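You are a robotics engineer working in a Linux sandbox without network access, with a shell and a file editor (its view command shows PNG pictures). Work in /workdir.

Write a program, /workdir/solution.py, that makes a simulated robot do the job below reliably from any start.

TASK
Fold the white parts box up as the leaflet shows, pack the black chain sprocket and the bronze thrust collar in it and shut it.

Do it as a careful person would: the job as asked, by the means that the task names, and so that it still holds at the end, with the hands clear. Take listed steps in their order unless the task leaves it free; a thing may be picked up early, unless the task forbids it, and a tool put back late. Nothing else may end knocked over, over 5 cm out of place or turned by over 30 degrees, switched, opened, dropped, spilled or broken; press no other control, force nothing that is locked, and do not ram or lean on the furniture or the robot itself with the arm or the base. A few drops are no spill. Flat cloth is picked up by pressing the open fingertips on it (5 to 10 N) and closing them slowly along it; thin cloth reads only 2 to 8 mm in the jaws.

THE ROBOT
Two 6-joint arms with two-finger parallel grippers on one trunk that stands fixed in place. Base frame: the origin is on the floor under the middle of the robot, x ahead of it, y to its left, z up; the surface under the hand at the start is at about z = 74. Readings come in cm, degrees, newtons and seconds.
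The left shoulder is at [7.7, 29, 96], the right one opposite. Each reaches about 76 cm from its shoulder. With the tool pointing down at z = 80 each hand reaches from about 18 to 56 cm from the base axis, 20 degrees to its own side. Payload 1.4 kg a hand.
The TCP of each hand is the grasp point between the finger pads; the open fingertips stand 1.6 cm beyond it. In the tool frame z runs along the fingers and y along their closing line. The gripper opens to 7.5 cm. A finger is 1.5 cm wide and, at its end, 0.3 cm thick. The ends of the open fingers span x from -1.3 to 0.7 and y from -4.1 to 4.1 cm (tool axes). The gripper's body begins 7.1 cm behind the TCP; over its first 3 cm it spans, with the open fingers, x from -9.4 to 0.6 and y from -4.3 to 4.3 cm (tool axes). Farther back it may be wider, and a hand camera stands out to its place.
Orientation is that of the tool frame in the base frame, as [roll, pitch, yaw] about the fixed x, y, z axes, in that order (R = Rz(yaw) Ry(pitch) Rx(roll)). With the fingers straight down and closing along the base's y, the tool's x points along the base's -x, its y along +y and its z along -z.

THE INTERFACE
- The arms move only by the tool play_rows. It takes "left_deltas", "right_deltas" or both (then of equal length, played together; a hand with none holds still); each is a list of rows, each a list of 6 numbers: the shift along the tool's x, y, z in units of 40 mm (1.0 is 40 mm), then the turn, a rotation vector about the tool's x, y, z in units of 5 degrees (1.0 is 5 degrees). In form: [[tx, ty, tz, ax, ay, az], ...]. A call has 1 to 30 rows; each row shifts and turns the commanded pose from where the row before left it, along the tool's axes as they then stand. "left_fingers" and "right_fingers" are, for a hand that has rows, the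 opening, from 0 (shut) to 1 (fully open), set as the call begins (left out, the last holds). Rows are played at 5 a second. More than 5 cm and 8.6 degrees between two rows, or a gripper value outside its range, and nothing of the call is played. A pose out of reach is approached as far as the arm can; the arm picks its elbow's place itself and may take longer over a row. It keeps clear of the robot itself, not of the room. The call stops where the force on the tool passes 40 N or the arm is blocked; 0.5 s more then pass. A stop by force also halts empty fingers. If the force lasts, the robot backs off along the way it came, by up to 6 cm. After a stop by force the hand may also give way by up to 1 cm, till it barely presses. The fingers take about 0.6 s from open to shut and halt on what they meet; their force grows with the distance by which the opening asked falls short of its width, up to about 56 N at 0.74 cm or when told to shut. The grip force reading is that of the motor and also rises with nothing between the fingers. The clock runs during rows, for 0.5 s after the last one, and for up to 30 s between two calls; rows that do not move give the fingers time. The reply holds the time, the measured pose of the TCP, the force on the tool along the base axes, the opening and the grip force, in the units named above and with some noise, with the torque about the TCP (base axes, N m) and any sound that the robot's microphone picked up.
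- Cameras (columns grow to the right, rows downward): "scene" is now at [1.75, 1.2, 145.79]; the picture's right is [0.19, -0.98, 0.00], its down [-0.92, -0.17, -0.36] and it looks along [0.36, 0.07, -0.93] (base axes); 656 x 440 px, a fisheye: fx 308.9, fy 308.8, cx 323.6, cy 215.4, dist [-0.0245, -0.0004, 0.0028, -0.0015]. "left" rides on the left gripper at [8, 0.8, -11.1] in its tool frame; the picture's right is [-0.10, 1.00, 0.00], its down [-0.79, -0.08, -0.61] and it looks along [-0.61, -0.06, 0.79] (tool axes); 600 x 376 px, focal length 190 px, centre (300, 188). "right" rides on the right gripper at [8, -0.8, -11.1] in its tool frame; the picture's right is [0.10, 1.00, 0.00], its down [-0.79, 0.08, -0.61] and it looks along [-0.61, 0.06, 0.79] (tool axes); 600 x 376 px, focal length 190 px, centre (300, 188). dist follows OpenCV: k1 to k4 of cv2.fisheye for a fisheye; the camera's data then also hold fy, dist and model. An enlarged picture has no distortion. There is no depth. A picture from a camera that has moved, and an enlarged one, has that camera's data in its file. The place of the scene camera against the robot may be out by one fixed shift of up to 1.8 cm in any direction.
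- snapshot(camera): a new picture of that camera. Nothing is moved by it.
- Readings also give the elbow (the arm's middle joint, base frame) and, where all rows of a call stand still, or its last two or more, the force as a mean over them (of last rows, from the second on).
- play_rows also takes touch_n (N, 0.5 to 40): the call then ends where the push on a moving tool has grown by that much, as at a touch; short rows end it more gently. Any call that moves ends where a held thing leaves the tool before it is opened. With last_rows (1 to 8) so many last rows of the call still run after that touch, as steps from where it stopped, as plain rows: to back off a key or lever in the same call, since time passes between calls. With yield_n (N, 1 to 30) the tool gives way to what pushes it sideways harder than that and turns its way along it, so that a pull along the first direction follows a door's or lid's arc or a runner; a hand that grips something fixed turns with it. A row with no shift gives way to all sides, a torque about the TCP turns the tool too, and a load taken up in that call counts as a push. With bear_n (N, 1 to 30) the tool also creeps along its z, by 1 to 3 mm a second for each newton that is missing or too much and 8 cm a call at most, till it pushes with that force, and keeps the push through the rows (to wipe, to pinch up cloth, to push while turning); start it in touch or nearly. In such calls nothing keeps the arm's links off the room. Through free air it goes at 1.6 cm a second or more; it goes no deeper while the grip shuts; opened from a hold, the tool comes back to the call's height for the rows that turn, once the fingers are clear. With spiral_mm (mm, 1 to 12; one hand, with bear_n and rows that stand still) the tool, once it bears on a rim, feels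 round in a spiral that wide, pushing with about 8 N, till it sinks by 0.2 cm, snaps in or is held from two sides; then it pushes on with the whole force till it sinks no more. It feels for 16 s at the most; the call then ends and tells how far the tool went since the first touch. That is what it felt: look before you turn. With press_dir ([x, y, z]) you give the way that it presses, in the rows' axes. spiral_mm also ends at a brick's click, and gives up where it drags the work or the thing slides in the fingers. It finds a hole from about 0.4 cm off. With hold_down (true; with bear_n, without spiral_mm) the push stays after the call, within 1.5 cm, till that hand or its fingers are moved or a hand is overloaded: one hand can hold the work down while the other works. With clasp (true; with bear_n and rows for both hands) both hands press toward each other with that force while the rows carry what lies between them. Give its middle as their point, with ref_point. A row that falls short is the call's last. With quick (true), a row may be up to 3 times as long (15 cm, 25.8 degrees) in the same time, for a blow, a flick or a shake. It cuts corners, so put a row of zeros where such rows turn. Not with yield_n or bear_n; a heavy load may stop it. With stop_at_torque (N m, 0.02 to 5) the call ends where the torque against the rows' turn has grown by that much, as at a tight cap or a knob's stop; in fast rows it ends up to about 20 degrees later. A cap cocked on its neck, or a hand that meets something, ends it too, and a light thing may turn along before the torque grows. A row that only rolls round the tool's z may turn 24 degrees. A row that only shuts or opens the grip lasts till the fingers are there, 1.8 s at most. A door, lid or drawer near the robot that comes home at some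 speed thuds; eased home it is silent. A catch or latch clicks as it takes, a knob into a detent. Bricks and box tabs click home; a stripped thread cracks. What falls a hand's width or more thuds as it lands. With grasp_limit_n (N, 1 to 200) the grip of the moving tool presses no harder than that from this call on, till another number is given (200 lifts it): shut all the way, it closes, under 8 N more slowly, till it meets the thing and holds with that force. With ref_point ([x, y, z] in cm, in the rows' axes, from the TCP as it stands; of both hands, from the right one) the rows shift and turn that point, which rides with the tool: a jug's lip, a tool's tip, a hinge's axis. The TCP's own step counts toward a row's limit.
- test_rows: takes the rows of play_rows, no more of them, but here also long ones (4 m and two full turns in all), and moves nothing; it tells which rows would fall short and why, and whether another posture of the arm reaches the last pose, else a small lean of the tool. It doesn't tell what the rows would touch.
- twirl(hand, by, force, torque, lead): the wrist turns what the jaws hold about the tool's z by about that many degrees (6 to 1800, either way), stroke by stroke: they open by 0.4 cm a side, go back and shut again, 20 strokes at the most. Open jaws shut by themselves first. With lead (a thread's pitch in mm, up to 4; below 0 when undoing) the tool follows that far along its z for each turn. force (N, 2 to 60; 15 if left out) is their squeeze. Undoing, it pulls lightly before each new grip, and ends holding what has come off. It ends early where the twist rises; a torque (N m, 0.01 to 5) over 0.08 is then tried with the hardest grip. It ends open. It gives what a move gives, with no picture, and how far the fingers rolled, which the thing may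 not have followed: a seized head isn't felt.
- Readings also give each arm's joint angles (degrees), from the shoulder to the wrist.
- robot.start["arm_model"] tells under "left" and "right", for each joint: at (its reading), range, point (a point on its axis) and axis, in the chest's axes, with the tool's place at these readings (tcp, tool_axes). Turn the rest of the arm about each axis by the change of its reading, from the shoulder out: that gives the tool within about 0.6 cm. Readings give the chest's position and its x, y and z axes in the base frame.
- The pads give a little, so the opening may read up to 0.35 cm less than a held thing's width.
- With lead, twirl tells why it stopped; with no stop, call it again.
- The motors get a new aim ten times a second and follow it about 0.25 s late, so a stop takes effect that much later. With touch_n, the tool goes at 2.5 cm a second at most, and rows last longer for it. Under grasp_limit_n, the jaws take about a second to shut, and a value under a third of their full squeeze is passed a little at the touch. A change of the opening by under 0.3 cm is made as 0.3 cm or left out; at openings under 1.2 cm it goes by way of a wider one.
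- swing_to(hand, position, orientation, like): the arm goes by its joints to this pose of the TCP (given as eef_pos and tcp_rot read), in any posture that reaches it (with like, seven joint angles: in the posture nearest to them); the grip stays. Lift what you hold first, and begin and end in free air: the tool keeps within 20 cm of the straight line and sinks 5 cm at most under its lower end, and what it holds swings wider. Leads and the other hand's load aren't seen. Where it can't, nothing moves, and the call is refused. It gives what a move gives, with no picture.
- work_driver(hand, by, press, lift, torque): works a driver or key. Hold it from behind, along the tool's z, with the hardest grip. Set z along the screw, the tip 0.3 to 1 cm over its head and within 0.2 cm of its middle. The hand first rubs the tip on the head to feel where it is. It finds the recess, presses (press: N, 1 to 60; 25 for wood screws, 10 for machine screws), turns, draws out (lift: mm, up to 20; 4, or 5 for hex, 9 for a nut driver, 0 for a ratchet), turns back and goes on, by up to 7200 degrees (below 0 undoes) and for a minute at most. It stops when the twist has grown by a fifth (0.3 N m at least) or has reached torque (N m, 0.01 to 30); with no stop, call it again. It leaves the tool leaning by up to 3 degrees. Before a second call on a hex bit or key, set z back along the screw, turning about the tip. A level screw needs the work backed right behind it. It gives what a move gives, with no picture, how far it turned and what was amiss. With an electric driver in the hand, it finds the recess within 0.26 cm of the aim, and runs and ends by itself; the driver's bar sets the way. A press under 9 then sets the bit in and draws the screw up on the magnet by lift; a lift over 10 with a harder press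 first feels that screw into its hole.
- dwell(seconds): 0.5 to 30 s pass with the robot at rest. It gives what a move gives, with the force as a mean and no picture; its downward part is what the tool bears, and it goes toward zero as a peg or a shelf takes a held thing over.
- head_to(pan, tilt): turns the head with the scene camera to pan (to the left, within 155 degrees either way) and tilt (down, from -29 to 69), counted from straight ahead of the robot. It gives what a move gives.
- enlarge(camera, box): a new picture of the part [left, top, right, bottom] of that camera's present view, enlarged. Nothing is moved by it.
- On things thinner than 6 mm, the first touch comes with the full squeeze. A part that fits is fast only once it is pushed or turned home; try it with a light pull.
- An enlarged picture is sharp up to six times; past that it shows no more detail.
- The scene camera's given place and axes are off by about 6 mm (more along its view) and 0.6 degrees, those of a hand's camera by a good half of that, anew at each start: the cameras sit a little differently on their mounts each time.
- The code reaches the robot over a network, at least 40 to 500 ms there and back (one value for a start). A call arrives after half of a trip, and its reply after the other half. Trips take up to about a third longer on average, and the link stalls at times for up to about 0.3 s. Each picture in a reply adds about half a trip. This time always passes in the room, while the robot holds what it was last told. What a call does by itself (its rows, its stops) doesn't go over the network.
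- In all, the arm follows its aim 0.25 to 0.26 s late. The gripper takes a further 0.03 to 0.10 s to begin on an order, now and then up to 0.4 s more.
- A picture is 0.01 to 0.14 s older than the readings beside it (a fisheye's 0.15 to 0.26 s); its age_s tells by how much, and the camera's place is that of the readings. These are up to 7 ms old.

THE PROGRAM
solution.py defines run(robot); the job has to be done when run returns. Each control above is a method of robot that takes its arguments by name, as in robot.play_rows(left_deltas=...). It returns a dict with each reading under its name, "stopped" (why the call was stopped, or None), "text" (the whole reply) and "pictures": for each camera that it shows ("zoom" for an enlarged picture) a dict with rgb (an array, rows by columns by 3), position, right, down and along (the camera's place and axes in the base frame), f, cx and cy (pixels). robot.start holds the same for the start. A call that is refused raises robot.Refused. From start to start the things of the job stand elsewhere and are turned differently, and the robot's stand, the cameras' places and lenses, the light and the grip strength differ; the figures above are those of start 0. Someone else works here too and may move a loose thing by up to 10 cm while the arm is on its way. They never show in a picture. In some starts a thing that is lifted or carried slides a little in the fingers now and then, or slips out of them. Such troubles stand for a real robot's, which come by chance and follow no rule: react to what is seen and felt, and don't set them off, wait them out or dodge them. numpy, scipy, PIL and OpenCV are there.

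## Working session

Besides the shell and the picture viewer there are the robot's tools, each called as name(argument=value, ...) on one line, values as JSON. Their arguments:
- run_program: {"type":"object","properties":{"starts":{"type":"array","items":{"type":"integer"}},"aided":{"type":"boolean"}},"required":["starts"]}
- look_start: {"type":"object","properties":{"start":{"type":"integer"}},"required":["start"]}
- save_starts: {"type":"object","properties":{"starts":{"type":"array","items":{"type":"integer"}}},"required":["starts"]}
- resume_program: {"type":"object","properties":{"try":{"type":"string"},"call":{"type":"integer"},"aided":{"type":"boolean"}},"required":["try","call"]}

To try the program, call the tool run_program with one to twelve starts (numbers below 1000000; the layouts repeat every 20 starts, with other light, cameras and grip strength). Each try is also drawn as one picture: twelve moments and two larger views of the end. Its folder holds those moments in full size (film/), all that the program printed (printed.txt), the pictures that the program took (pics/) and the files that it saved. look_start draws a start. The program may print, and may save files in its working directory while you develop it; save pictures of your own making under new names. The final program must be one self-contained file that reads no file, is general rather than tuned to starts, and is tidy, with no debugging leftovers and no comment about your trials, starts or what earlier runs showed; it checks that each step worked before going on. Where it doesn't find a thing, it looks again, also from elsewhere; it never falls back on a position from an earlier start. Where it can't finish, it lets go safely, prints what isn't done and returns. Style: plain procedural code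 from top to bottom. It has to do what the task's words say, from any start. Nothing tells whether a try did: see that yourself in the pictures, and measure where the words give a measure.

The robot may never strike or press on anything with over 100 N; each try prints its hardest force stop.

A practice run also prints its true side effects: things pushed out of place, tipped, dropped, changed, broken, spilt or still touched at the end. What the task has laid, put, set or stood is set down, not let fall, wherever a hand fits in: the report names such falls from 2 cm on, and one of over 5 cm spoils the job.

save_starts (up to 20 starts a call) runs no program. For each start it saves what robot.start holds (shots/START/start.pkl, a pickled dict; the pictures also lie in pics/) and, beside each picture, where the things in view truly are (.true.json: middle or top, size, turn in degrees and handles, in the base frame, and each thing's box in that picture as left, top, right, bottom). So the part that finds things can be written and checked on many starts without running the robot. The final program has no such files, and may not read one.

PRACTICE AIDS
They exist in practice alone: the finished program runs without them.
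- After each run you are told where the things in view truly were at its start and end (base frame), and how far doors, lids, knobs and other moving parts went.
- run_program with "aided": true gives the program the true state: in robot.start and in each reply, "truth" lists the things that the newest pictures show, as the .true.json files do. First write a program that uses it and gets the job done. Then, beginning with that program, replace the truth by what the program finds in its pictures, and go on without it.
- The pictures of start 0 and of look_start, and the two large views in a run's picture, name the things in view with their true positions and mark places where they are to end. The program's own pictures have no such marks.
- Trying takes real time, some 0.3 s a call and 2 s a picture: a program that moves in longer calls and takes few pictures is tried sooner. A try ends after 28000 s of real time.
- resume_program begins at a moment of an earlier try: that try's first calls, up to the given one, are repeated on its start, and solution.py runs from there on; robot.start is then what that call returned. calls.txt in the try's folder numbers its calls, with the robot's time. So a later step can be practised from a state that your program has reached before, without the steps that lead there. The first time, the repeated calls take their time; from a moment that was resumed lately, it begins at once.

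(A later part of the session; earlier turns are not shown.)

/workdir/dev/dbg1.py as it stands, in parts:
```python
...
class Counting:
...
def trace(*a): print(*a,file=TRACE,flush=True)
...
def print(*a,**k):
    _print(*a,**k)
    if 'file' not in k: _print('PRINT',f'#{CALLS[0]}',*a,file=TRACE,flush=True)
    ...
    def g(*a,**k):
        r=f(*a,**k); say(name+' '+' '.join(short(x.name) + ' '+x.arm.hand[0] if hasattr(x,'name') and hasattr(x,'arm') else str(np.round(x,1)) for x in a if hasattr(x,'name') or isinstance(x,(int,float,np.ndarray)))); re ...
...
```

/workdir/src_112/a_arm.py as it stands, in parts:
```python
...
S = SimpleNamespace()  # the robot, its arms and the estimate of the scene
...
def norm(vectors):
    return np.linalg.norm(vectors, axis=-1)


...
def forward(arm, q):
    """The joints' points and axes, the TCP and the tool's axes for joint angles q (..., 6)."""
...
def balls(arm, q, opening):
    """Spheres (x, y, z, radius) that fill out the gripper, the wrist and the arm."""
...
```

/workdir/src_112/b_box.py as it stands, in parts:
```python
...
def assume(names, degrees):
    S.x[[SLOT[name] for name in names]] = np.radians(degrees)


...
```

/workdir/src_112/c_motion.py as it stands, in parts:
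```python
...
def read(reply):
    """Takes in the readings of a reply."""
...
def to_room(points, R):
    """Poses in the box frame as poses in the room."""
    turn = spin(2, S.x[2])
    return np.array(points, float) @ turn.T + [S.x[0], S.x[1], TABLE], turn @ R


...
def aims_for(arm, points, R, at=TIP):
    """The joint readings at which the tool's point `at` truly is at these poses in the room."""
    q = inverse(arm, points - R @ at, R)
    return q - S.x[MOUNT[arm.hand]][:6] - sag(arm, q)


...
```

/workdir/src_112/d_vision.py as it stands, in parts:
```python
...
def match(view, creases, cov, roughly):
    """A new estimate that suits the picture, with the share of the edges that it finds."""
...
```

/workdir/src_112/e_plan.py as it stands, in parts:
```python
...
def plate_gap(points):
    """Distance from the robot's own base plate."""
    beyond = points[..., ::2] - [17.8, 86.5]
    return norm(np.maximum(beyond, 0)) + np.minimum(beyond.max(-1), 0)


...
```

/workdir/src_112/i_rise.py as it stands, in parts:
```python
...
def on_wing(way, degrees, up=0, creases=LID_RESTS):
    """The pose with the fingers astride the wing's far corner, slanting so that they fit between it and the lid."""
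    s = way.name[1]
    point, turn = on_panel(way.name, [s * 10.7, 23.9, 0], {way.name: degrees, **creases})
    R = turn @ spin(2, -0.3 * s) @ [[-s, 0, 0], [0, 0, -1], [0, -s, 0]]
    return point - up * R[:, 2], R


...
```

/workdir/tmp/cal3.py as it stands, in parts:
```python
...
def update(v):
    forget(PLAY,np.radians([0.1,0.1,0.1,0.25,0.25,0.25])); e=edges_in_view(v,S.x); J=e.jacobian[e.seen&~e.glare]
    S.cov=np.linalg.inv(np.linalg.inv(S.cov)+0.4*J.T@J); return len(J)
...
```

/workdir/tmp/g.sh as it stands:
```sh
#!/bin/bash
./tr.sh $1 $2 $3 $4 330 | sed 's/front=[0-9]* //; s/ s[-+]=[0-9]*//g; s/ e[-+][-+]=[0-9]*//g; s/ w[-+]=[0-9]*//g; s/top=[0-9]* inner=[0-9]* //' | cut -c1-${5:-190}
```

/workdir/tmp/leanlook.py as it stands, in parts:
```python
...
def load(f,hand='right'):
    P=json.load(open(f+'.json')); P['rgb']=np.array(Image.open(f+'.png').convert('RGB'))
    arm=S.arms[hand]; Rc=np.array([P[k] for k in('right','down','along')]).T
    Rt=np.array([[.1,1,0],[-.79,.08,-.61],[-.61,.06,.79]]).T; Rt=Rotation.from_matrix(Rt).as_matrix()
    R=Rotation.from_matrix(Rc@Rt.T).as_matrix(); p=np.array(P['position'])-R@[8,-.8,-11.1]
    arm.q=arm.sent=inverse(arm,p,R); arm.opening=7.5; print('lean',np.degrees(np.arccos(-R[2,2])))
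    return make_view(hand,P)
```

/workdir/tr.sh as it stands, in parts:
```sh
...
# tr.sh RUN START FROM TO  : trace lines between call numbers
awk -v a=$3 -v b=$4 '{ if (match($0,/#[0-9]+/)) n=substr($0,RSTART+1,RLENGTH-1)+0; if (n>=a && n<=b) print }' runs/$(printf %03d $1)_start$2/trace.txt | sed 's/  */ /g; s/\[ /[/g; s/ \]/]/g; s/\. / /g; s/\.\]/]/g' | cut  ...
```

```bash
cd /workdir; for s in 150 152 154 157 158 159 161 162 164 165 168 169; do echo "== $s"; grep -E "roll_over:9|snap_tabs|click" runs/112_start$s/trace.txt | sed 's/  */ /g; s/e[-+][-+]=[0-9]* //g; s/\[ /[/g; s/ B\[.*//' | awk '/roll_over:9/{k++; if(k%7!=0) next} {print}' | head -9 | cut -c1-150; done; python3 - <<'E'
import re,glob,numpy as np
D=[]
for f in glob.glob('/workdir/runs/112_start*/trace.txt'):
    for l in open(f):
        m=re.match(r'#(\d+) travel:12 . \[.*?\] d \[(.*?)\]',l)
        if m: D.append((np.linalg.norm(np.array(m.group(2).split(),float)),f[-13:-10],m.group(1)))
D.sort(reverse=True); print(len(D)); print([(round(d,1),s,c) for d,s,c in D[:50]])
E
```

```text
== 150
#312 roll_over:9 r [-5.6 -7. 2.8] d [0.3 0.5 -0. ] F [-5. -4. 6.] op 3.64 g 0 front=90 top=16 inner=129 s-=89 s+=89
#313 snap_tabs:4 r [-5.6 -7.3 2.6] d [0.4 0.7 0.1] F [-4. -3. 4.] op 2.18 g 8 front=90 top=24 inner=133 s-=89 s+=89
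#314 snap_tabs:8 r [4.8 -7.3 6. ] d [0.2 0.6 0.3] F [-1. -1. 20.] op 1.69 g 18 front=90 top=35 inner=129 s-=89 s+=89
#315 snap_tabs:8 r [4.8 -7.3 6. ] d [0.2 0.7 0.3] F [1. 0. 18.] op 1.64 g 10 front=90 top=38 inner=128 s-=89 s+=89
#316 snap_tabs:8 r [4.8 -7.3 6. ] d [-0. 0.6 0.1] F [2. 0. 24.] op 1.48 g 16 front=90 top=42 inner=127 s-=89 s+=89
#317 snap_tabs:8 r [4.8 -7.3 6. ] d [0.1 0.6 -0.2] F [1. 0. 24.] op 1.64 g 12 front=89 top=76 inner=94 s-=89 s+=89
#318 snap_tabs:8 r [4.8 -7.3 6. ] d [0.1 0.7 -0.1] F [0. -0. 25.] op 1.30 g 28 front=90 top=70 inner=105 s-=89 s+=89
#319 snap_tabs:8 r [4.8 -7.3 6. ] d [0. 0.6 -0.2] F [-1. 1. 24.] op 1.66 g 0 front=90 top=71 inner=104 s-=89 s+=89
#320 snap_tabs:8 r [4.8 -7.3 6. ] d [-0. 0.7 -0.2] F [0. 2. 27.] op 1.33 g 15 front=90 top=70 inner=105 s-=89 s+=89
== 152
#320 roll_over:9 r [-5.6 -7. 2.8] d [0.6 0.5 0. ] F [-6. -1. 5.] op 3.67 g 1 front=89 top=10 inner=134 s-=92 s+=89
#321 snap_tabs:4 r [-5.6 -7.3 2.6] d [0.7 0.9 0.1] F [-1. -1. 4.] op 2.20 g 9 front=90 top=21 inner=135 s-=92 s+=89
#322 snap_tabs:8 r [4.8 -7.3 6. ] d [0.5 0.8 0.3] F [3. 2. 16.] op 1.82 g 16 front=90 top=30 inner=132 s-=92 s+=90
#323 snap_tabs:8 r [4.8 -7.3 6. ] d [0.4 0.8 0.3] F [3. 2. 18.] op 1.68 g 16 front=90 top=35 inner=130 s-=92 s+=90
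#324 snap_tabs:8 r [4.8 -7.3 6. ] d [0.4 0.7 0.1] F [3. 2. 23.] op 1.57 g 16 front=90 top=39 inner=128 s-=92 s+=90
#325 snap_tabs:8 r [4.8 -7.3 6. ] d [0.4 0.6 0.1] F [-0. 1. 23.] op 1.50 g 0 front=90 top=50 inner=123 s-=92 s+=90
#326 snap_tabs:8 r [4.8 -7.3 6. ] d [0.3 0.6 -0. ] F [0. 1. 23.] op 0.94 g 26 front=90 top=57 inner=122 s-=92 s+=90
#327 snap_tabs:8 r [4.8 -7.3 6. ] d [0.4 0.4 -0.1] F [-1. 0. 22.] op 1.50 g 0 front=90 top=68 inner=110 s-=92 s+=90
#328 snap_tabs:8 r [4.8 -7.3 6. ] d [0.3 0.5 -0.2] F [1. -0. 28.] op 0.94 g 18 front=90 top=69 inner=111 s-=92 s+=90
== 154
#323 roll_over:9 r [-5.6 -7. 2.8] d [0.2 0.6 -0. ] F [-5. -2. 6.] op 3.66 g 1 front=89 top=88 inner=61 s-=89 s+=89
#324 snap_tabs:4 r [-5.6 -7.3 2.6] d [0.3 0.7 0. ] F [-5. -4. 5.] op 2.07 g 13 front=89 top=89 inner=74 s-=89 s+=89
#325 snap_tabs:8 r [4.8 -7.3 6. ] d [0.2 0.8 0.4] F [-0. -1. 17.] op 2.07 g 19 front=89 top=89 inner=75 s-=89 s+=89
#326 snap_tabs:8 r [4.8 -7.3 6. ] d [0.2 0.8 0.4] F [-2. -0. 18.] op 2.04 g 19 front=89 top=88 inner=75 s-=89 s+=89
#327 snap_tabs:8 r [4.8 -7.3 6. ] d [0.2 0.8 0.3] F [-3. -2. 26.] op 2.04 g 18 front=89 top=88 inner=76 s-=89 s+=89
#328 snap_tabs:8 r [4.8 -7.3 6. ] d [0.2 0.8 0.2] F [-3. -2. 25.] op 2.04 g 19 front=89 top=88 inner=76 s-=89 s+=89
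#329 snap_tabs:8 r [4.8 -7.3 6. ] d [0.2 0.8 0.2] F [-4. -3. 25.] op 2.00 g 30 front=89 top=88 inner=76 s-=89 s+=89
#330 snap_tabs:8 r [4.8 -7.3 6. ] d [0.2 0.8 0.2] F [-5. -2. 26.] op 2.00 g 29 front=89 top=88 inner=77 s-=89 s+=89
#331 snap_tabs:8 r [4.8 -7.3 6. ] d [-0. 0.8 -0.1] F [-2. -2. 28.] op 2.00 g 21 front=89 top=87 inner=77 s-=89 s+=89
== 157
#332 roll_over:9 r [-5.6 -7. 2.8] d [0.2 0.5 -0.4] F [-3. -1. 3.] op 3.65 g 1 front=88 top=84 inner=64 s-=91 s+=89
#333 snap_tabs:4 r [-5.6 -7.4 2.6] d [0.3 0.7 -0.3] F [-4. -3. 2.] op 1.98 g 11 front=89 top=86 inner=78 s-=91 s+=89
#334 snap_tabs:8 r [4.8 -7.3 6. ] d [0.2 0.7 -0.2] F [1. -2. 15.] op 1.86 g 16 front=89 top=84 inner=82 s-=91 s+=89
#335 snap_tabs:8 r [4.8 -7.3 6. ] d [0.2 0.6 -0.2] F [-1. -2. 16.] op 1.86 g 16 front=89 top=84 inner=82 s-=91 s+=89
#336 snap_tabs:8 r [4.8 -7.3 6. ] d [0.2 0.6 -0.3] F [-1. -2. 23.] op 1.86 g 15 front=89 top=84 inner=82 s-=91 s+=89
#337 snap_tabs:8 r [4.8 -7.3 6. ] d [0.2 0.6 -0.3] F [-2. -1. 23.] op 1.86 g 20 front=89 top=84 inner=82 s-=91 s+=89
#338 snap_tabs:8 r [4.8 -7.3 6. ] d [0.2 0.6 -0.3] F [-2. -1. 23.] op 1.82 g 29 front=89 top=83 inner=83 s-=91 s+=89
#339 snap_tabs:8 r [4.8 -7.3 6. ] d [0.2 0.6 -0.3] F [-2. -3. 24.] op 1.82 g 20 front=89 top=83 inner=83 s-=91 s+=89
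#340 snap_tabs:8 r [4.8 -7.3 6. ] d [0.1 0.5 -0.4] F [-2. -2. 27.] op 1.82 g 21 front=89 top=83 inner=84 s-=91 s+=89
== 158
#321 roll_over:9 l [5.6 -7. 2.8] d [-0.6 0.5 0.1] F [6. -2. 6.] op 3.55 g 1 front=90 top=10 inner=135 s-=91 s+=88
#322 snap_tabs:4 l [5.6 -7.3 2.6] d [-0.6 0.8 0.2] F [5. -2. 4.] op 2.12 g 8 front=90 top=24 inner=133 s-=91 s+=89
#323 snap_tabs:8 l [-4.9 -7.3 6. ] d [-0.6 0.7 0.5] F [0. -1. 18.] op 1.62 g 15 front=90 top=38 inner=129 s-=91 s+=89
#324 snap_tabs:8 l [-4.9 -7.3 6. ] d [-0.6 0.5 0.4] F [0. -1. 17.] op 1.50 g 2 front=90 top=53 inner=118 s-=91 s+=89
#325 snap_tabs:8 l [-4.9 -7.3 6. ] d [-0.5 0.4 0.2] F [-0. -0. 23.] op 1.04 g 20 front=90 top=56 inner=122 s-=91 s+=89
#326 snap_tabs:8 l [-4.9 -7.3 6. ] d [-0.6 0.3 0.1] F [-0. -1. 25.] op 1.51 g 0 front=90 top=69 inner=109 s-=91 s+=89
#327 snap_tabs:8 l [-4.9 -7.3 6. ] d [-0.6 0.3 0.1] F [1. -1. 24.] op 0.94 g 34 front=90 top=70 inner=110 s-=91 s+=89
 >> heard: click, click
#328 snap_tabs:8 l [-4.9 -7.3 6. ] d [-0.6 0.2 -0. ] F [1. -1. 23.] op 1.53 g 0 front=90 top=85 inner=95 s-=91 s+=89
== 159
#350 roll_over:9 r [-5.6 -7. 2.8] d [0.7 0.6 -0.1] F [-5. -3. 5.] op 3.56 g 0 front=90 top=12 inner=132 s-=91 s+=87
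#351 snap_tabs:4 r [-5.6 -7.3 2.6] d [0.7 0.7 -0. ] F [-3. -3. 3.] op 2.04 g 8 front=90 top=32 inner=128 s-=92 s+=88
#352 snap_tabs:8 r [4.9 -7.3 6. ] d [0.6 0.5 0.4] F [-1. -1. 18.] op 1.28 g 15 front=90 top=48 inner=124 s-=92 s+=88
#353 snap_tabs:8 r [4.9 -7.3 6. ] d [0.6 0.4 0.4] F [-2. -2. 18.] op 1.52 g 1 front=90 top=55 inner=118 s-=92 s+=88
#354 snap_tabs:8 r [4.9 -7.3 6. ] d [0.6 0.4 0.3] F [0. 0. 26.] op 0.92 g 16 front=90 top=59 inner=120 s-=92 s+=88
#355 snap_tabs:8 r [4.9 -7.3 6. ] d [0.5 0.3 0.2] F [-1. -1. 24.] op 1.52 g 0 front=90 top=68 inner=110 s-=92 s+=88
#356 snap_tabs:8 r [4.9 -7.3 6. ] d [0.6 0.4 0.2] F [0. -1. 25.] op 0.88 g 38 front=90 top=69 inner=111 s-=92 s+=88
#357 snap_tabs:8 r [4.9 -7.3 6. ] d [0.6 0.2 0.2] F [-1. -1. 26.] op 1.48 g 0 front=90 top=71 inner=108 s-=92 s+=88
#358 snap_tabs:8 r [4.9 -7.3 6. ] d [0.5 0.2 0. ] F [2. -0. 28.] op 0.88 g 27 front=90 top=71 inner=109 s-=92 s+=88
== 161
#441 roll_over:9 r [-5.6 -7. 2.8] d [0.9 0.7 -0.2] F [-4. -3. 4.] op 3.67 g 1 front=90 top=14 inner=130 s-=92 s+=87
#442 snap_tabs:4 r [-5.6 -7.3 2.6] d [1. 0.8 -0.1] F [-3. -3. 3.] op 2.10 g 10 front=90 top=32 inner=128 s-=92 s+=87
#443 snap_tabs:8 r [4.9 -7.3 6. ] d [0.8 0.6 0.4] F [0. -0. 18.] op 1.29 g 15 front=90 top=48 inner=124 s-=92 s+=88
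#444 snap_tabs:8 r [4.9 -7.3 6. ] d [0.8 0.5 0.4] F [-0. 0. 18.] op 1.54 g 0 front=90 top=51 inner=121 s-=92 s+=88
#445 snap_tabs:8 r [4.9 -7.3 6. ] d [0.7 0.5 0.3] F [1. -2. 25.] op 0.98 g 23 front=90 top=55 inner=123 s-=92 s+=88
#446 snap_tabs:8 r [4.9 -7.3 6. ] d [0.8 0.3 0.1] F [-2. -1. 24.] op 1.44 g 0 front=90 top=68 inner=110 s-=92 s+=88
#447 snap_tabs:8 r [4.9 -7.3 6. ] d [0.7 0.6 0.2] F [1. -1. 24.] op 0.91 g 33 front=90 top=69 inner=111 s-=92 s+=88
#448 snap_tabs:8 r [4.9 -7.3 6. ] d [0.8 0.3 0.1] F [-2. -3. 24.] op 1.50 g 0 front=90 top=71 inner=108 s-=92 s+=88
#449 snap_tabs:8 r [4.9 -7.3 6. ] d [0.6 0.3 -0.1] F [-1. -1. 28.] op 0.91 g 28 front=90 top=71 inner=109 s-=92 s+=88
== 162
#326 roll_over:9 r [-5.6 -7. 2.8] d [0.4 0.7 0. ] F [-5. -4. 6.] op 3.66 g 1 front=89 top=31 inner=114 s-=90 s+=88
#327 snap_tabs:4 r [-5.6 -7.3 2.6] d [0.4 0.6 0. ] F [-2. -2. 4.] op 1.72 g 12 front=90 top=36 inner=129 s-=90 s+=88
#328 snap_tabs:8 r [4.8 -7.3 6. ] d [0.3 0.6 0.5] F [1. -1. 17.] op 1.36 g 16 front=90 top=45 inner=125 s-=90 s+=88
#329 snap_tabs:8 r [4.8 -7.3 6. ] d [0.3 0.5 0.4] F [-1. -1. 17.] op 1.62 g 0 front=90 top=51 inner=120 s-=90 s+=88
#330 snap_tabs:8 r [4.8 -7.3 6. ] d [0.3 0.6 0.3] F [-1. -2. 26.] op 1.00 g 16 front=90 top=57 inner=121 s-=90 s+=88
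#331 snap_tabs:8 r [4.8 -7.3 6. ] d [0.3 0.4 0.2] F [-3. -2. 25.] op 1.48 g 0 front=90 top=70 inner=108 s-=90 s+=88
#332 snap_tabs:8 r [4.8 -7.3 6. ] d [0.3 0.5 0.2] F [0. 0. 25.] op 0.94 g 28 front=90 top=70 inner=110 s-=90 s+=88
 >> heard: click, click
#333 snap_tabs:8 r [4.8 -7.3 6. ] d [0.3 0.4 0.1] F [-2. -0. 24.] op 1.51 g 0 front=90 top=82 inner=98 s-=90 s+=89
== 164
#376 roll_over:9 r [-5.6 -7. 2.8] d [0.7 1. -0.3] F [-5. -4. 5.] op 3.56 g 2 front=88 top=73 inner=76 s-=90 s+=88
#377 snap_tabs:4 r [-5.6 -7.3 2.6] d [0.7 0.8 -0.2] F [-5. -4. 3.] op 1.40 g 12 front=89 top=72 inner=100 s-=90 s+=88
#378 snap_tabs:8 r [4.8 -7.3 6. ] d [0.5 0.8 0.3] F [1. -0. 19.] op 1.30 g 16 front=90 top=71 inner=103 s-=90 s+=88
#379 snap_tabs:8 r [4.8 -7.3 6. ] d [0.5 0.7 0.3] F [-1. -1. 18.] op 1.58 g 0 front=90 top=71 inner=103 s-=90 s+=88
#380 snap_tabs:8 r [4.8 -7.3 6. ] d [0.3 0.7 -0. ] F [1. 0. 24.] op 1.26 g 17 front=90 top=71 inner=104 s-=90 s+=88
#381 snap_tabs:8 r [4.8 -7.3 6. ] d [0.4 0.7 0. ] F [-1. -2. 24.] op 1.55 g 0 front=90 top=70 inner=104 s-=90 s+=88
#382 snap_tabs:8 r [4.8 -7.3 6. ] d [0.4 0.9 0.1] F [-2. -3. 25.] op 1.01 g 27 front=90 top=69 inner=109 s-=90 s+=88
#383 snap_tabs:8 r [4.8 -7.3 6. ] d [0.4 0.6 0. ] F [-1. -1. 23.] op 1.48 g 0 front=90 top=70 inner=109 s-=90 s+=88
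#384 snap_tabs:8 r [4.8 -7.3 6. ] d [0.3 0.6 -0.3] F [-0. 1. 27.] op 0.90 g 26 front=90 top=74 inner=106 s-=91 s+=89
== 165
#327 roll_over:9 r [-5.6 -7. 2.8] d [0.6 0.6 -0.1] F [-4. -3. 5.] op 3.66 g 1 front=90 top=11 inner=134 s-=90 s+=88
#328 snap_tabs:4 r [-5.6 -7.3 2.6] d [0.6 0.9 -0. ] F [-5. -2. 3.] op 2.06 g 8 front=90 top=29 inner=130 s-=90 s+=88
#329 snap_tabs:8 r [4.8 -7.3 6. ] d [0.5 0.6 0.3] F [-1. 0. 18.] op 1.41 g 16 front=90 top=44 inner=126 s-=90 s+=88
#330 snap_tabs:8 r [4.8 -7.3 6. ] d [0.5 0.6 0.3] F [1. -0. 17.] op 1.32 g 13 front=90 top=48 inner=124 s-=90 s+=88
#331 snap_tabs:8 r [4.8 -7.3 6. ] d [0.4 0.6 0. ] F [0. 0. 22.] op 1.11 g 16 front=90 top=54 inner=122 s-=90 s+=88
#332 snap_tabs:8 r [4.8 -7.3 6. ] d [0.5 0.5 -0.1] F [-0. -1. 24.] op 1.50 g 0 front=90 top=69 inner=108 s-=90 s+=88
#333 snap_tabs:8 r [4.8 -7.3 6. ] d [0.5 0.5 -0.1] F [0. 1. 23.] op 0.93 g 34 front=90 top=70 inner=110 s-=90 s+=88
 >> heard: click, click
#334 snap_tabs:8 r [4.8 -7.3 6. ] d [0.6 0.3 -0.2] F [-1. -1. 24.] op 1.53 g 0 front=90 top=80 inner=99 s-=90 s+=89
== 168
#325 roll_over:9 r [-5.6 -7. 2.8] d [0.3 0.2 -0. ] F [-6. -3. 5.] op 3.55 g 1 front=90 top=10 inner=137 s-=92 s+=90
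#326 snap_tabs:4 r [-5.6 -7.3 2.6] d [0.4 0.7 0.2] F [-3. -2. 4.] op 2.21 g 10 front=90 top=17 inner=138 s-=92 s+=91
#327 snap_tabs:8 r [4.8 -7.3 6. ] d [0.3 0.5 0.4] F [0. 0. 17.] op 1.89 g 16 front=90 top=26 inner=135 s-=92 s+=91
#328 snap_tabs:8 r [4.8 -7.3 6. ] d [0.4 0.6 0.4] F [1. 1. 17.] op 1.76 g 16 front=90 top=30 inner=133 s-=92 s+=90
#329 snap_tabs:8 r [4.8 -7.3 6. ] d [0.2 0.6 0.2] F [0. 1. 24.] op 1.63 g 16 front=90 top=34 inner=131 s-=92 s+=90
#330 snap_tabs:8 r [4.8 -7.3 6. ] d [0.3 0.6 0.1] F [0. 1. 24.] op 1.60 g 9 front=90 top=38 inner=129 s-=92 s+=90
#331 snap_tabs:8 r [4.8 -7.3 6. ] d [0.2 0.5 0. ] F [0. 1. 23.] op 1.15 g 26 front=91 top=48 inner=126 s-=92 s+=91
#332 snap_tabs:8 r [4.8 -7.3 6. ] d [0.3 0.4 -0.1] F [-2. 0. 23.] op 1.50 g 0 front=90 top=70 inner=104 s-=92 s+=91
#333 snap_tabs:8 r [4.8 -7.3 6. ] d [0.1 0.5 -0.3] F [-1. -1. 28.] op 1.22 g 16 front=90 top=70 inner=105 s-=92 s+=91
== 169
#350 roll_over:9 r [-5.6 -7. 2.8] d [0.4 0.6 -0.3] F [-4. -4. 4.] op 3.66 g 1 front=88 top=73 inner=71 s-=89 s+=88
#351 snap_tabs:4 r [-5.6 -7.4 2.6] d [0.4 0.2 -0.4] F [-6. -7. 2.] op 1.34 g 11 front=90 top=72 inner=102 s-=90 s+=88
#352 snap_tabs:8 r [4.8 -7.4 6. ] d [0.3 0.1 -0.3] F [6. 5. 17.] op 0.88 g 33 front=90 top=70 inner=110 s-=90 s+=88
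 >> heard: click, click
#353 snap_tabs:8 r [4.8 -7.4 6. ] d [0.3 0.1 -0.3] F [3. 3. 17.] op 1.46 g 0 front=90 top=81 inner=98 s-=90 s+=89
#354 snap_tabs:11 r [4.8 -7.4 6. ] d [0.4 0. 0. ] F [0. -2. 4.] op 1.46 g 0 front=90 top=81 inner=98 s-=90 s+=89
#355 snap_tabs:12 r [-5.6 -7.4 2.3] d [0.5 -0. -0.2] F [1. -1. 3.] op 2.96 g 0 front=90 top=81 inner=98 s-=90 s+=89
716
[(np.float64(10.0), '161', '168'), (np.float64(9.7), '161', '154'), (np.float64(8.7), '161', '206'), (np.float64(8.7), '161', '224'), (np.float64(8.6), '161', '188'), (np.float64(8.5), '161', '197'), (np.float64(8.5), '161', '179'), (np.float64(8.5), '161', '215'), (np.float64(8.4), '161', '135'), (np.float64(7.9), '161', '149'), (np.float64(7.6), '161', '170'), (np.float64(4.4), '165', '501'), (np.float64(4.4), '165', '486'), (np.float64(4.2), '165', '516'), (np.float64(4.2), '165', '471'), (np.float64(4.1), '165', '456'), (np.float64(3.6), '165', '441'), (np.float64(2.4), '165', '427'), (np.float64(2.2), '157', '397'), (np.float64(1.5), '154', '628'), (np.float64(1.4), '168', '527'), (np.float64(1.4), '165', '185'), (np.float64(1.4), '161', '581'), (np.float64(1.3), '168', '100'), (np.float64(1.3), '152', '124'), (np.float64(1.2), '169', '406'), (np.float64(1.1), '157', '259'), (np.float64(1.1), '159', '51'), (np.float64(1.1), '169', '240'), (np.float64(1.1), '169', '201'), (np.float64(1.1), '169', '377'), (np.float64(1.1), '152', '247'), (np.float64(1.0), '168', '435'), (np.float64(1.0), '162', '356'), (np.float64(1.0), '150', '282'), (np.float64(1.0), '159', '412'), (np.float64(1.0), '165', '198'), (np.float64(1.0), '152', '372'), (np.float64(1.0), '159', '551'), (np.float64(0.9), '169', '282'), (np.float64(0.9), '162', '473'), (np.float64(0.9), '159', '433'), (np.float64(0.9), '158', '450'), (np.float64(0.9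), '158', '201'), (np.float64(0.9), '152', '296'), (np.float64(0.9), '169', '475'), (np.float64(0.9), '161', '505'), (np.float64(0.9), '158', '404'), (np.float64(0.9), '169', '543'), (np.float64(0.9), '164', '275')]
```

```bash
cd /workdir; cat ck.py; cat tmp/run_new.py; cat dev/col.py | head -60; cat tmp/all.sh; ls runs/112_start165; tail -5 runs/112_start165/calls.txt
```

```text
# usage: ck.py RUN:START:tag ...  -> prints BLOBS (time -> blob) for embedding
import sys,glob,zlib,base64,pickle
out={}
for a in sys.argv[1:]:
    r,s,t=a.split(':'); f=glob.glob(f'runs/{int(r):03d}_*start{s}*/**/ck_{t}.pkl',recursive=True)
    f=[x for x in f if f'start{s}/' in x or f'start{s}_' in x][0]; b=open(f,'rb').read(); keep,call=pickle.loads(b)
    out[keep['time']]=base64.b64encode(zlib.compress(b)); print('call',call,f,file=sys.stderr)
print('BLOBS=%r'%out); print("def pick(robot): return BLOBS[min(BLOBS,key=lambda t:abs(t-robot.start['time_s']))]")
_play2=play
def play(arm,aims,**k):
    _play2(arm,aims,**k)
    f=sys._getframe(1)
    while f.f_code.co_name in('move','glide','<listcomp>','play'): f=f.f_back
    if (f.f_code.co_name,f.f_lineno-f.f_code.co_firstlineno) in ZOOMS: zoom((0,14,9),170)
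ZOOMS={('push_back_up',9),('push_back_up',11),('turn_wing',6),('turn_wing',9),('bend_flap',11),('bend_flap',14)}
def run(robot):
    def body():
        restore(robot,pick(robot)); do_steps(FIRST)
    finish(body)
def joints(A,q):
    R=np.eye(3);t=np.zeros(3);ax=[];pt=[]
    for i in range(6):
        ax.append(R@A['ax'][i]);pt.append(R@A['pt'][i]+t)
        Q=rv(A['ax'][i]*(q[i]-A['q0'][i])); t=t+R@(A['pt'][i]-Q@A['pt'][i]); R=R@Q
    return np.array(pt),np.array(ax),R@A['p']+t,R@A['R']
def tool_balls(op=0):
    B=[]
    for s in (1,-1):
        y=op/2
        B+=[(0.05,s*(y+.12),1.2,0.45),(0.1,s*(y+.3),-1,0.5),(-2,s*(y+.3),-1,0.5),(-0.2,s*(y+.6),-3.5,0.8),(-4.2,s*(y+.6),-3.5,0.8),(-0.5,s*(y+1.2),-6,1.2),(-4.5,s*(y+1.2),-6,1.2),(-8.4,s*(y+1.2),-6.4,1.2)]
        B+=[(x,s*3.4,-8.6,1.5) for x in (-8.2,-5.7,-3.2,-0.7)]
    B+=[(-8.2,0,-8.6,1.5),(-0.7,0,-8.6,1.5),(-4.4,0,-11,3),(-4.4,0,-14,3),(-4.4,0,-17,3),(8.7,0,-12,1.8),(1.5,0,-12.3,.6),(4.5,0,-12.3,.6)]
    return np.array(B,float)
def balls(A,q,op=0):
    pt,ax,p,R=joints(A,q); T=tool_balls(op); out=[np.c_[T[:,:3]@R.T+p,T[:,3]]]
    out_=np.cross(ax[3],np.cross(pt[4]-pt[3],ax[3]))
    e=[(pt[4],3.3),(pt[4]+(pt[4]-pt[5])@ax[4]*ax[4]*0.6,3.0),(pt[3],3.6),((pt[3]+pt[4])/2,3.0)]
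    e+=[(pt[2]+(pt[3]-pt[2])*t,3.4) for t in (0,.2,.4,.6,.8)]
    out.append(np.array([np.r_[c,r] for c,r in e])); return np.vstack(out)
def gap(a,b): return (np.linalg.norm(a[:,None,:3]-b[None,:,:3],axis=2)-a[:,None,3]-b[None,:,3]).min()
#!/bin/bash
cd /workdir; for n in ${@:-$(seq 0 19)}; do echo $n; done | xargs -P2 -I{} sh -c 'python3 dry.py {} > tmp/dry_{}.txt 2>&1'
for n in ${@:-$(seq 0 19)}; do echo "== $n: drags $(grep -c ' drag ' tmp/dry_$n.txt) carries $(grep -c ' carry ' tmp/dry_$n.txt) | $(tail -1 tmp/dry_$n.txt)"; sed -n '/ roll_front/,$p' tmp/dry_$n.txt | grep -v "push_flap\|turn_wing \(8\|9\|10\) .*'flap'" | sed 's/ cpu.*//; s/^[0-9]*s [0-9]* //; s/arms.room.joint.table//; s/  */ /g' | uniq | tr '\n' ';' | cut -c1-700; echo; done
calls.txt
ck_0.pkl
ck_1.pkl
ck_10.pkl
ck_2.pkl
ck_3.pkl
ck_4.pkl
ck_5.pkl
ck_6.pkl
ck_7.pkl
ck_8.pkl
ck_9.pkl
film
film.png
log.pkl
pics
printed.txt
scenes.pkl
solution.py
trace.txt
518 996.3 s play_rows
519 997.8 s swing_to
520 998.5 s swing_to
521 999.6 s head_to
522 999.7 s snapshot
```

```bash
cd /workdir; cat > tmp/wingpose.py <<'E'
import pickle,sys,glob
src=''.join(open(f).read() for f in sorted(glob.glob('/workdir/src/[a-y]_*.py')))
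exec(src)
for st,box,cre in ((165,(39.6,3.8,12.5),(38,14)),(168,(40.1,5.5,30.7),(38,11)),(152,(37.2,3.3,26.6),(39,15))):
    keep,_=pickle.load(open(f'/workdir/runs/112_start{st}/ck_10.pkl','rb')); vars(S).update(keep)
    S.x[:3]=box[0],box[1],np.radians(box[2]); assume(('back','lid'),cre)
    arm=S.arms['left']; way=SimpleNamespace(name=('wing',-1))
    for up in (5,0):
        q=aims_for(arm,*to_room(*on_wing(way,22,up,{})))
        c,r=balls(arm,q,6); g=plate_gap(c)-r
        pts=forward(arm,q)[0]
        print(st,up,'q',np.degrees(q).round(),'tcp',forward(arm,q)[2].round(1),'z',forward(arm,q)[3][:,2].round(2),'x',forward(arm,q)[3][:,0].round(2))
        print('   plate',[(int(k),c[k].round(1).tolist(),round(float(g[k]),1)) for k in np.argsort(g)[:3]])
        t=np.hypot(c[:,0],c[:,1])-r; print('   trunk',[(int(k),c[k].round(1).tolist(),round(float(t[k]),1)) for k in np.argsort(t)[:3]])
        t=np.linalg.norm(c[:-4]-arm.base,axis=1)-r[:-4]; print('   shoulder',[(int(k),c[k].round(1).tolist(),round(float(t[k]),1)) for k in np.argsort(t)[:3]], 'base',arm.base)
E
python3 tmp/wingpose.py
```

```text
165 5 q [  27.  -57.  157.   55.   79. -111.] tcp [21.3 23.3 90.4] z [ 0.28 -0.35 -0.89] x [ 0.77  0.64 -0.01]
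   plate [(1, [19.9, 25.1, 87.9], 2.1), (5, [17.6, 24.7, 89.8], 2.7), (3, [19.2, 26.0, 89.8], 3.0)]
   trunk [(18, [15.4, 17.3, 98.1], 22.0), (22, [14.5, 18.8, 99.7], 22.2), (21, [12.6, 21.1, 98.2], 23.1)]
   shoulder [(20, [10.6, 23.5, 96.7], 6.5), (23, [12.5, 25.0, 96.6], 6.7), (19, [10.6, 23.1, 94.3], 7.3)] base [ 6. 30. 96.]
165 0 q [  32.  -45.  164.   35.   82. -107.] tcp [23.3 21.5 86.2] z [ 0.29 -0.34 -0.9 ] x [0.77 0.63 0.  ]
   plate [(11, [17.0, 22.5, 87.8], 0.4), (9, [18.6, 23.8, 87.8], 0.6), (5, [19.6, 22.8, 85.7], 1.2)]
   trunk [(18, [17.4, 15.4, 93.8], 22.0), (22, [16.4, 16.8, 95.4], 22.0), (21, [14.5, 19.2, 93.9], 22.6)]
   shoulder [(34, [15.1, 24.5, 101.5], 8.7), (33, [15.9, 23.5, 98.8], 9.0), (39, [13.8, 25.2, 104.5], 9.5)] base [ 6. 30. 96.]
168 5 q [ 80. -47. 156.  43. 115. -46.] tcp [18.4 16.7 92. ] z [ 0.5  -0.36 -0.79] x [ 0.51  0.86 -0.07]
   plate [(1, [16.8, 17.4, 89.1], 2.2), (3, [15.6, 18.3, 90.7], 3.6), (5, [14.6, 16.5, 90.9], 3.8)]
   trunk [(19, [8.0, 13.3, 95.0], 14.3), (20, [7.5, 14.0, 97.2], 14.4), (21, [9.9, 12.7, 99.3], 14.6)]
   shoulder [(29, [11.4, 20.4, 96.7], 9.5), (35, [16.9, 28.4, 100.9], 10.2), (37, [14.6, 24.9, 101.4], 10.7)] base [ 6. 30. 96.]
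168 0 q [ 70. -37. 163.  21. 110. -56.] tcp [21.2 15.  88.1] z [ 0.5  -0.36 -0.78] x [ 0.52  0.85 -0.07]
   plate [(5, [17.4, 14.9, 86.9], -0.2), (3, [18.5, 16.7, 86.8], 0.1), (7, [16.8, 17.4, 88.6], 1.2)]
   trunk [(20, [10.3, 12.4, 93.2], 14.6), (19, [10.7, 11.7, 91.0], 14.7), (21, [12.6, 11.1, 95.3], 15.3)]
   shoulder [(45, [7.9, 24.8, 109.2], 10.8), (34, [10.4, 17.4, 101.7], 11.3), (39, [9.9, 19.2, 104.5], 11.3)] base [ 6. 30. 96.]
152 5 q [ 86. -39. 150.  47. 116. -48.] tcp [17.4 15.1 93.1] z [ 0.47 -0.31 -0.83] x [0.61 0.79 0.05]
   plate [(1, [16.0, 16.5, 90.3], 3.4), (5, [13.6, 15.6, 91.9], 4.8), (3, [14.9, 17.3, 92.1], 5.0)]
   trunk [(21, [8.4, 11.3, 99.8], 12.6), (22, [10.6, 9.5, 101.7], 12.7), (20, [6.2, 13.1, 97.9], 13.0)]
   shoulder [(29, [10.8, 19.0, 98.3], 10.7), (13, [11.6, 18.8, 95.7], 11.3), (26, [9.3, 17.0, 98.1], 12.0)] base [ 6. 30. 96.]
152 0 q [ 77. -30. 157.  28. 113. -56.] tcp [19.8 13.7 88.8] z [ 0.47 -0.31 -0.83] x [0.61 0.79 0.05]
   plate [(1, [18.4, 15.0, 86.1], 0.1), (5, [16.0, 14.1, 87.7], 0.6), (3, [17.3, 15.8, 87.8], 0.7)]
   trunk [(20, [8.6, 11.6, 93.6], 12.9), (21, [10.8, 9.8, 95.5], 13.1), (19, [9.0, 11.2, 91.3], 13.1)]
   shoulder [(29, [13.1, 17.5, 94.0], 13.0), (35, [19.4, 24.2, 99.2], 13.2), (34, [9.1, 15.4, 102.7], 13.2)] base [ 6. 30. 96.]
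```

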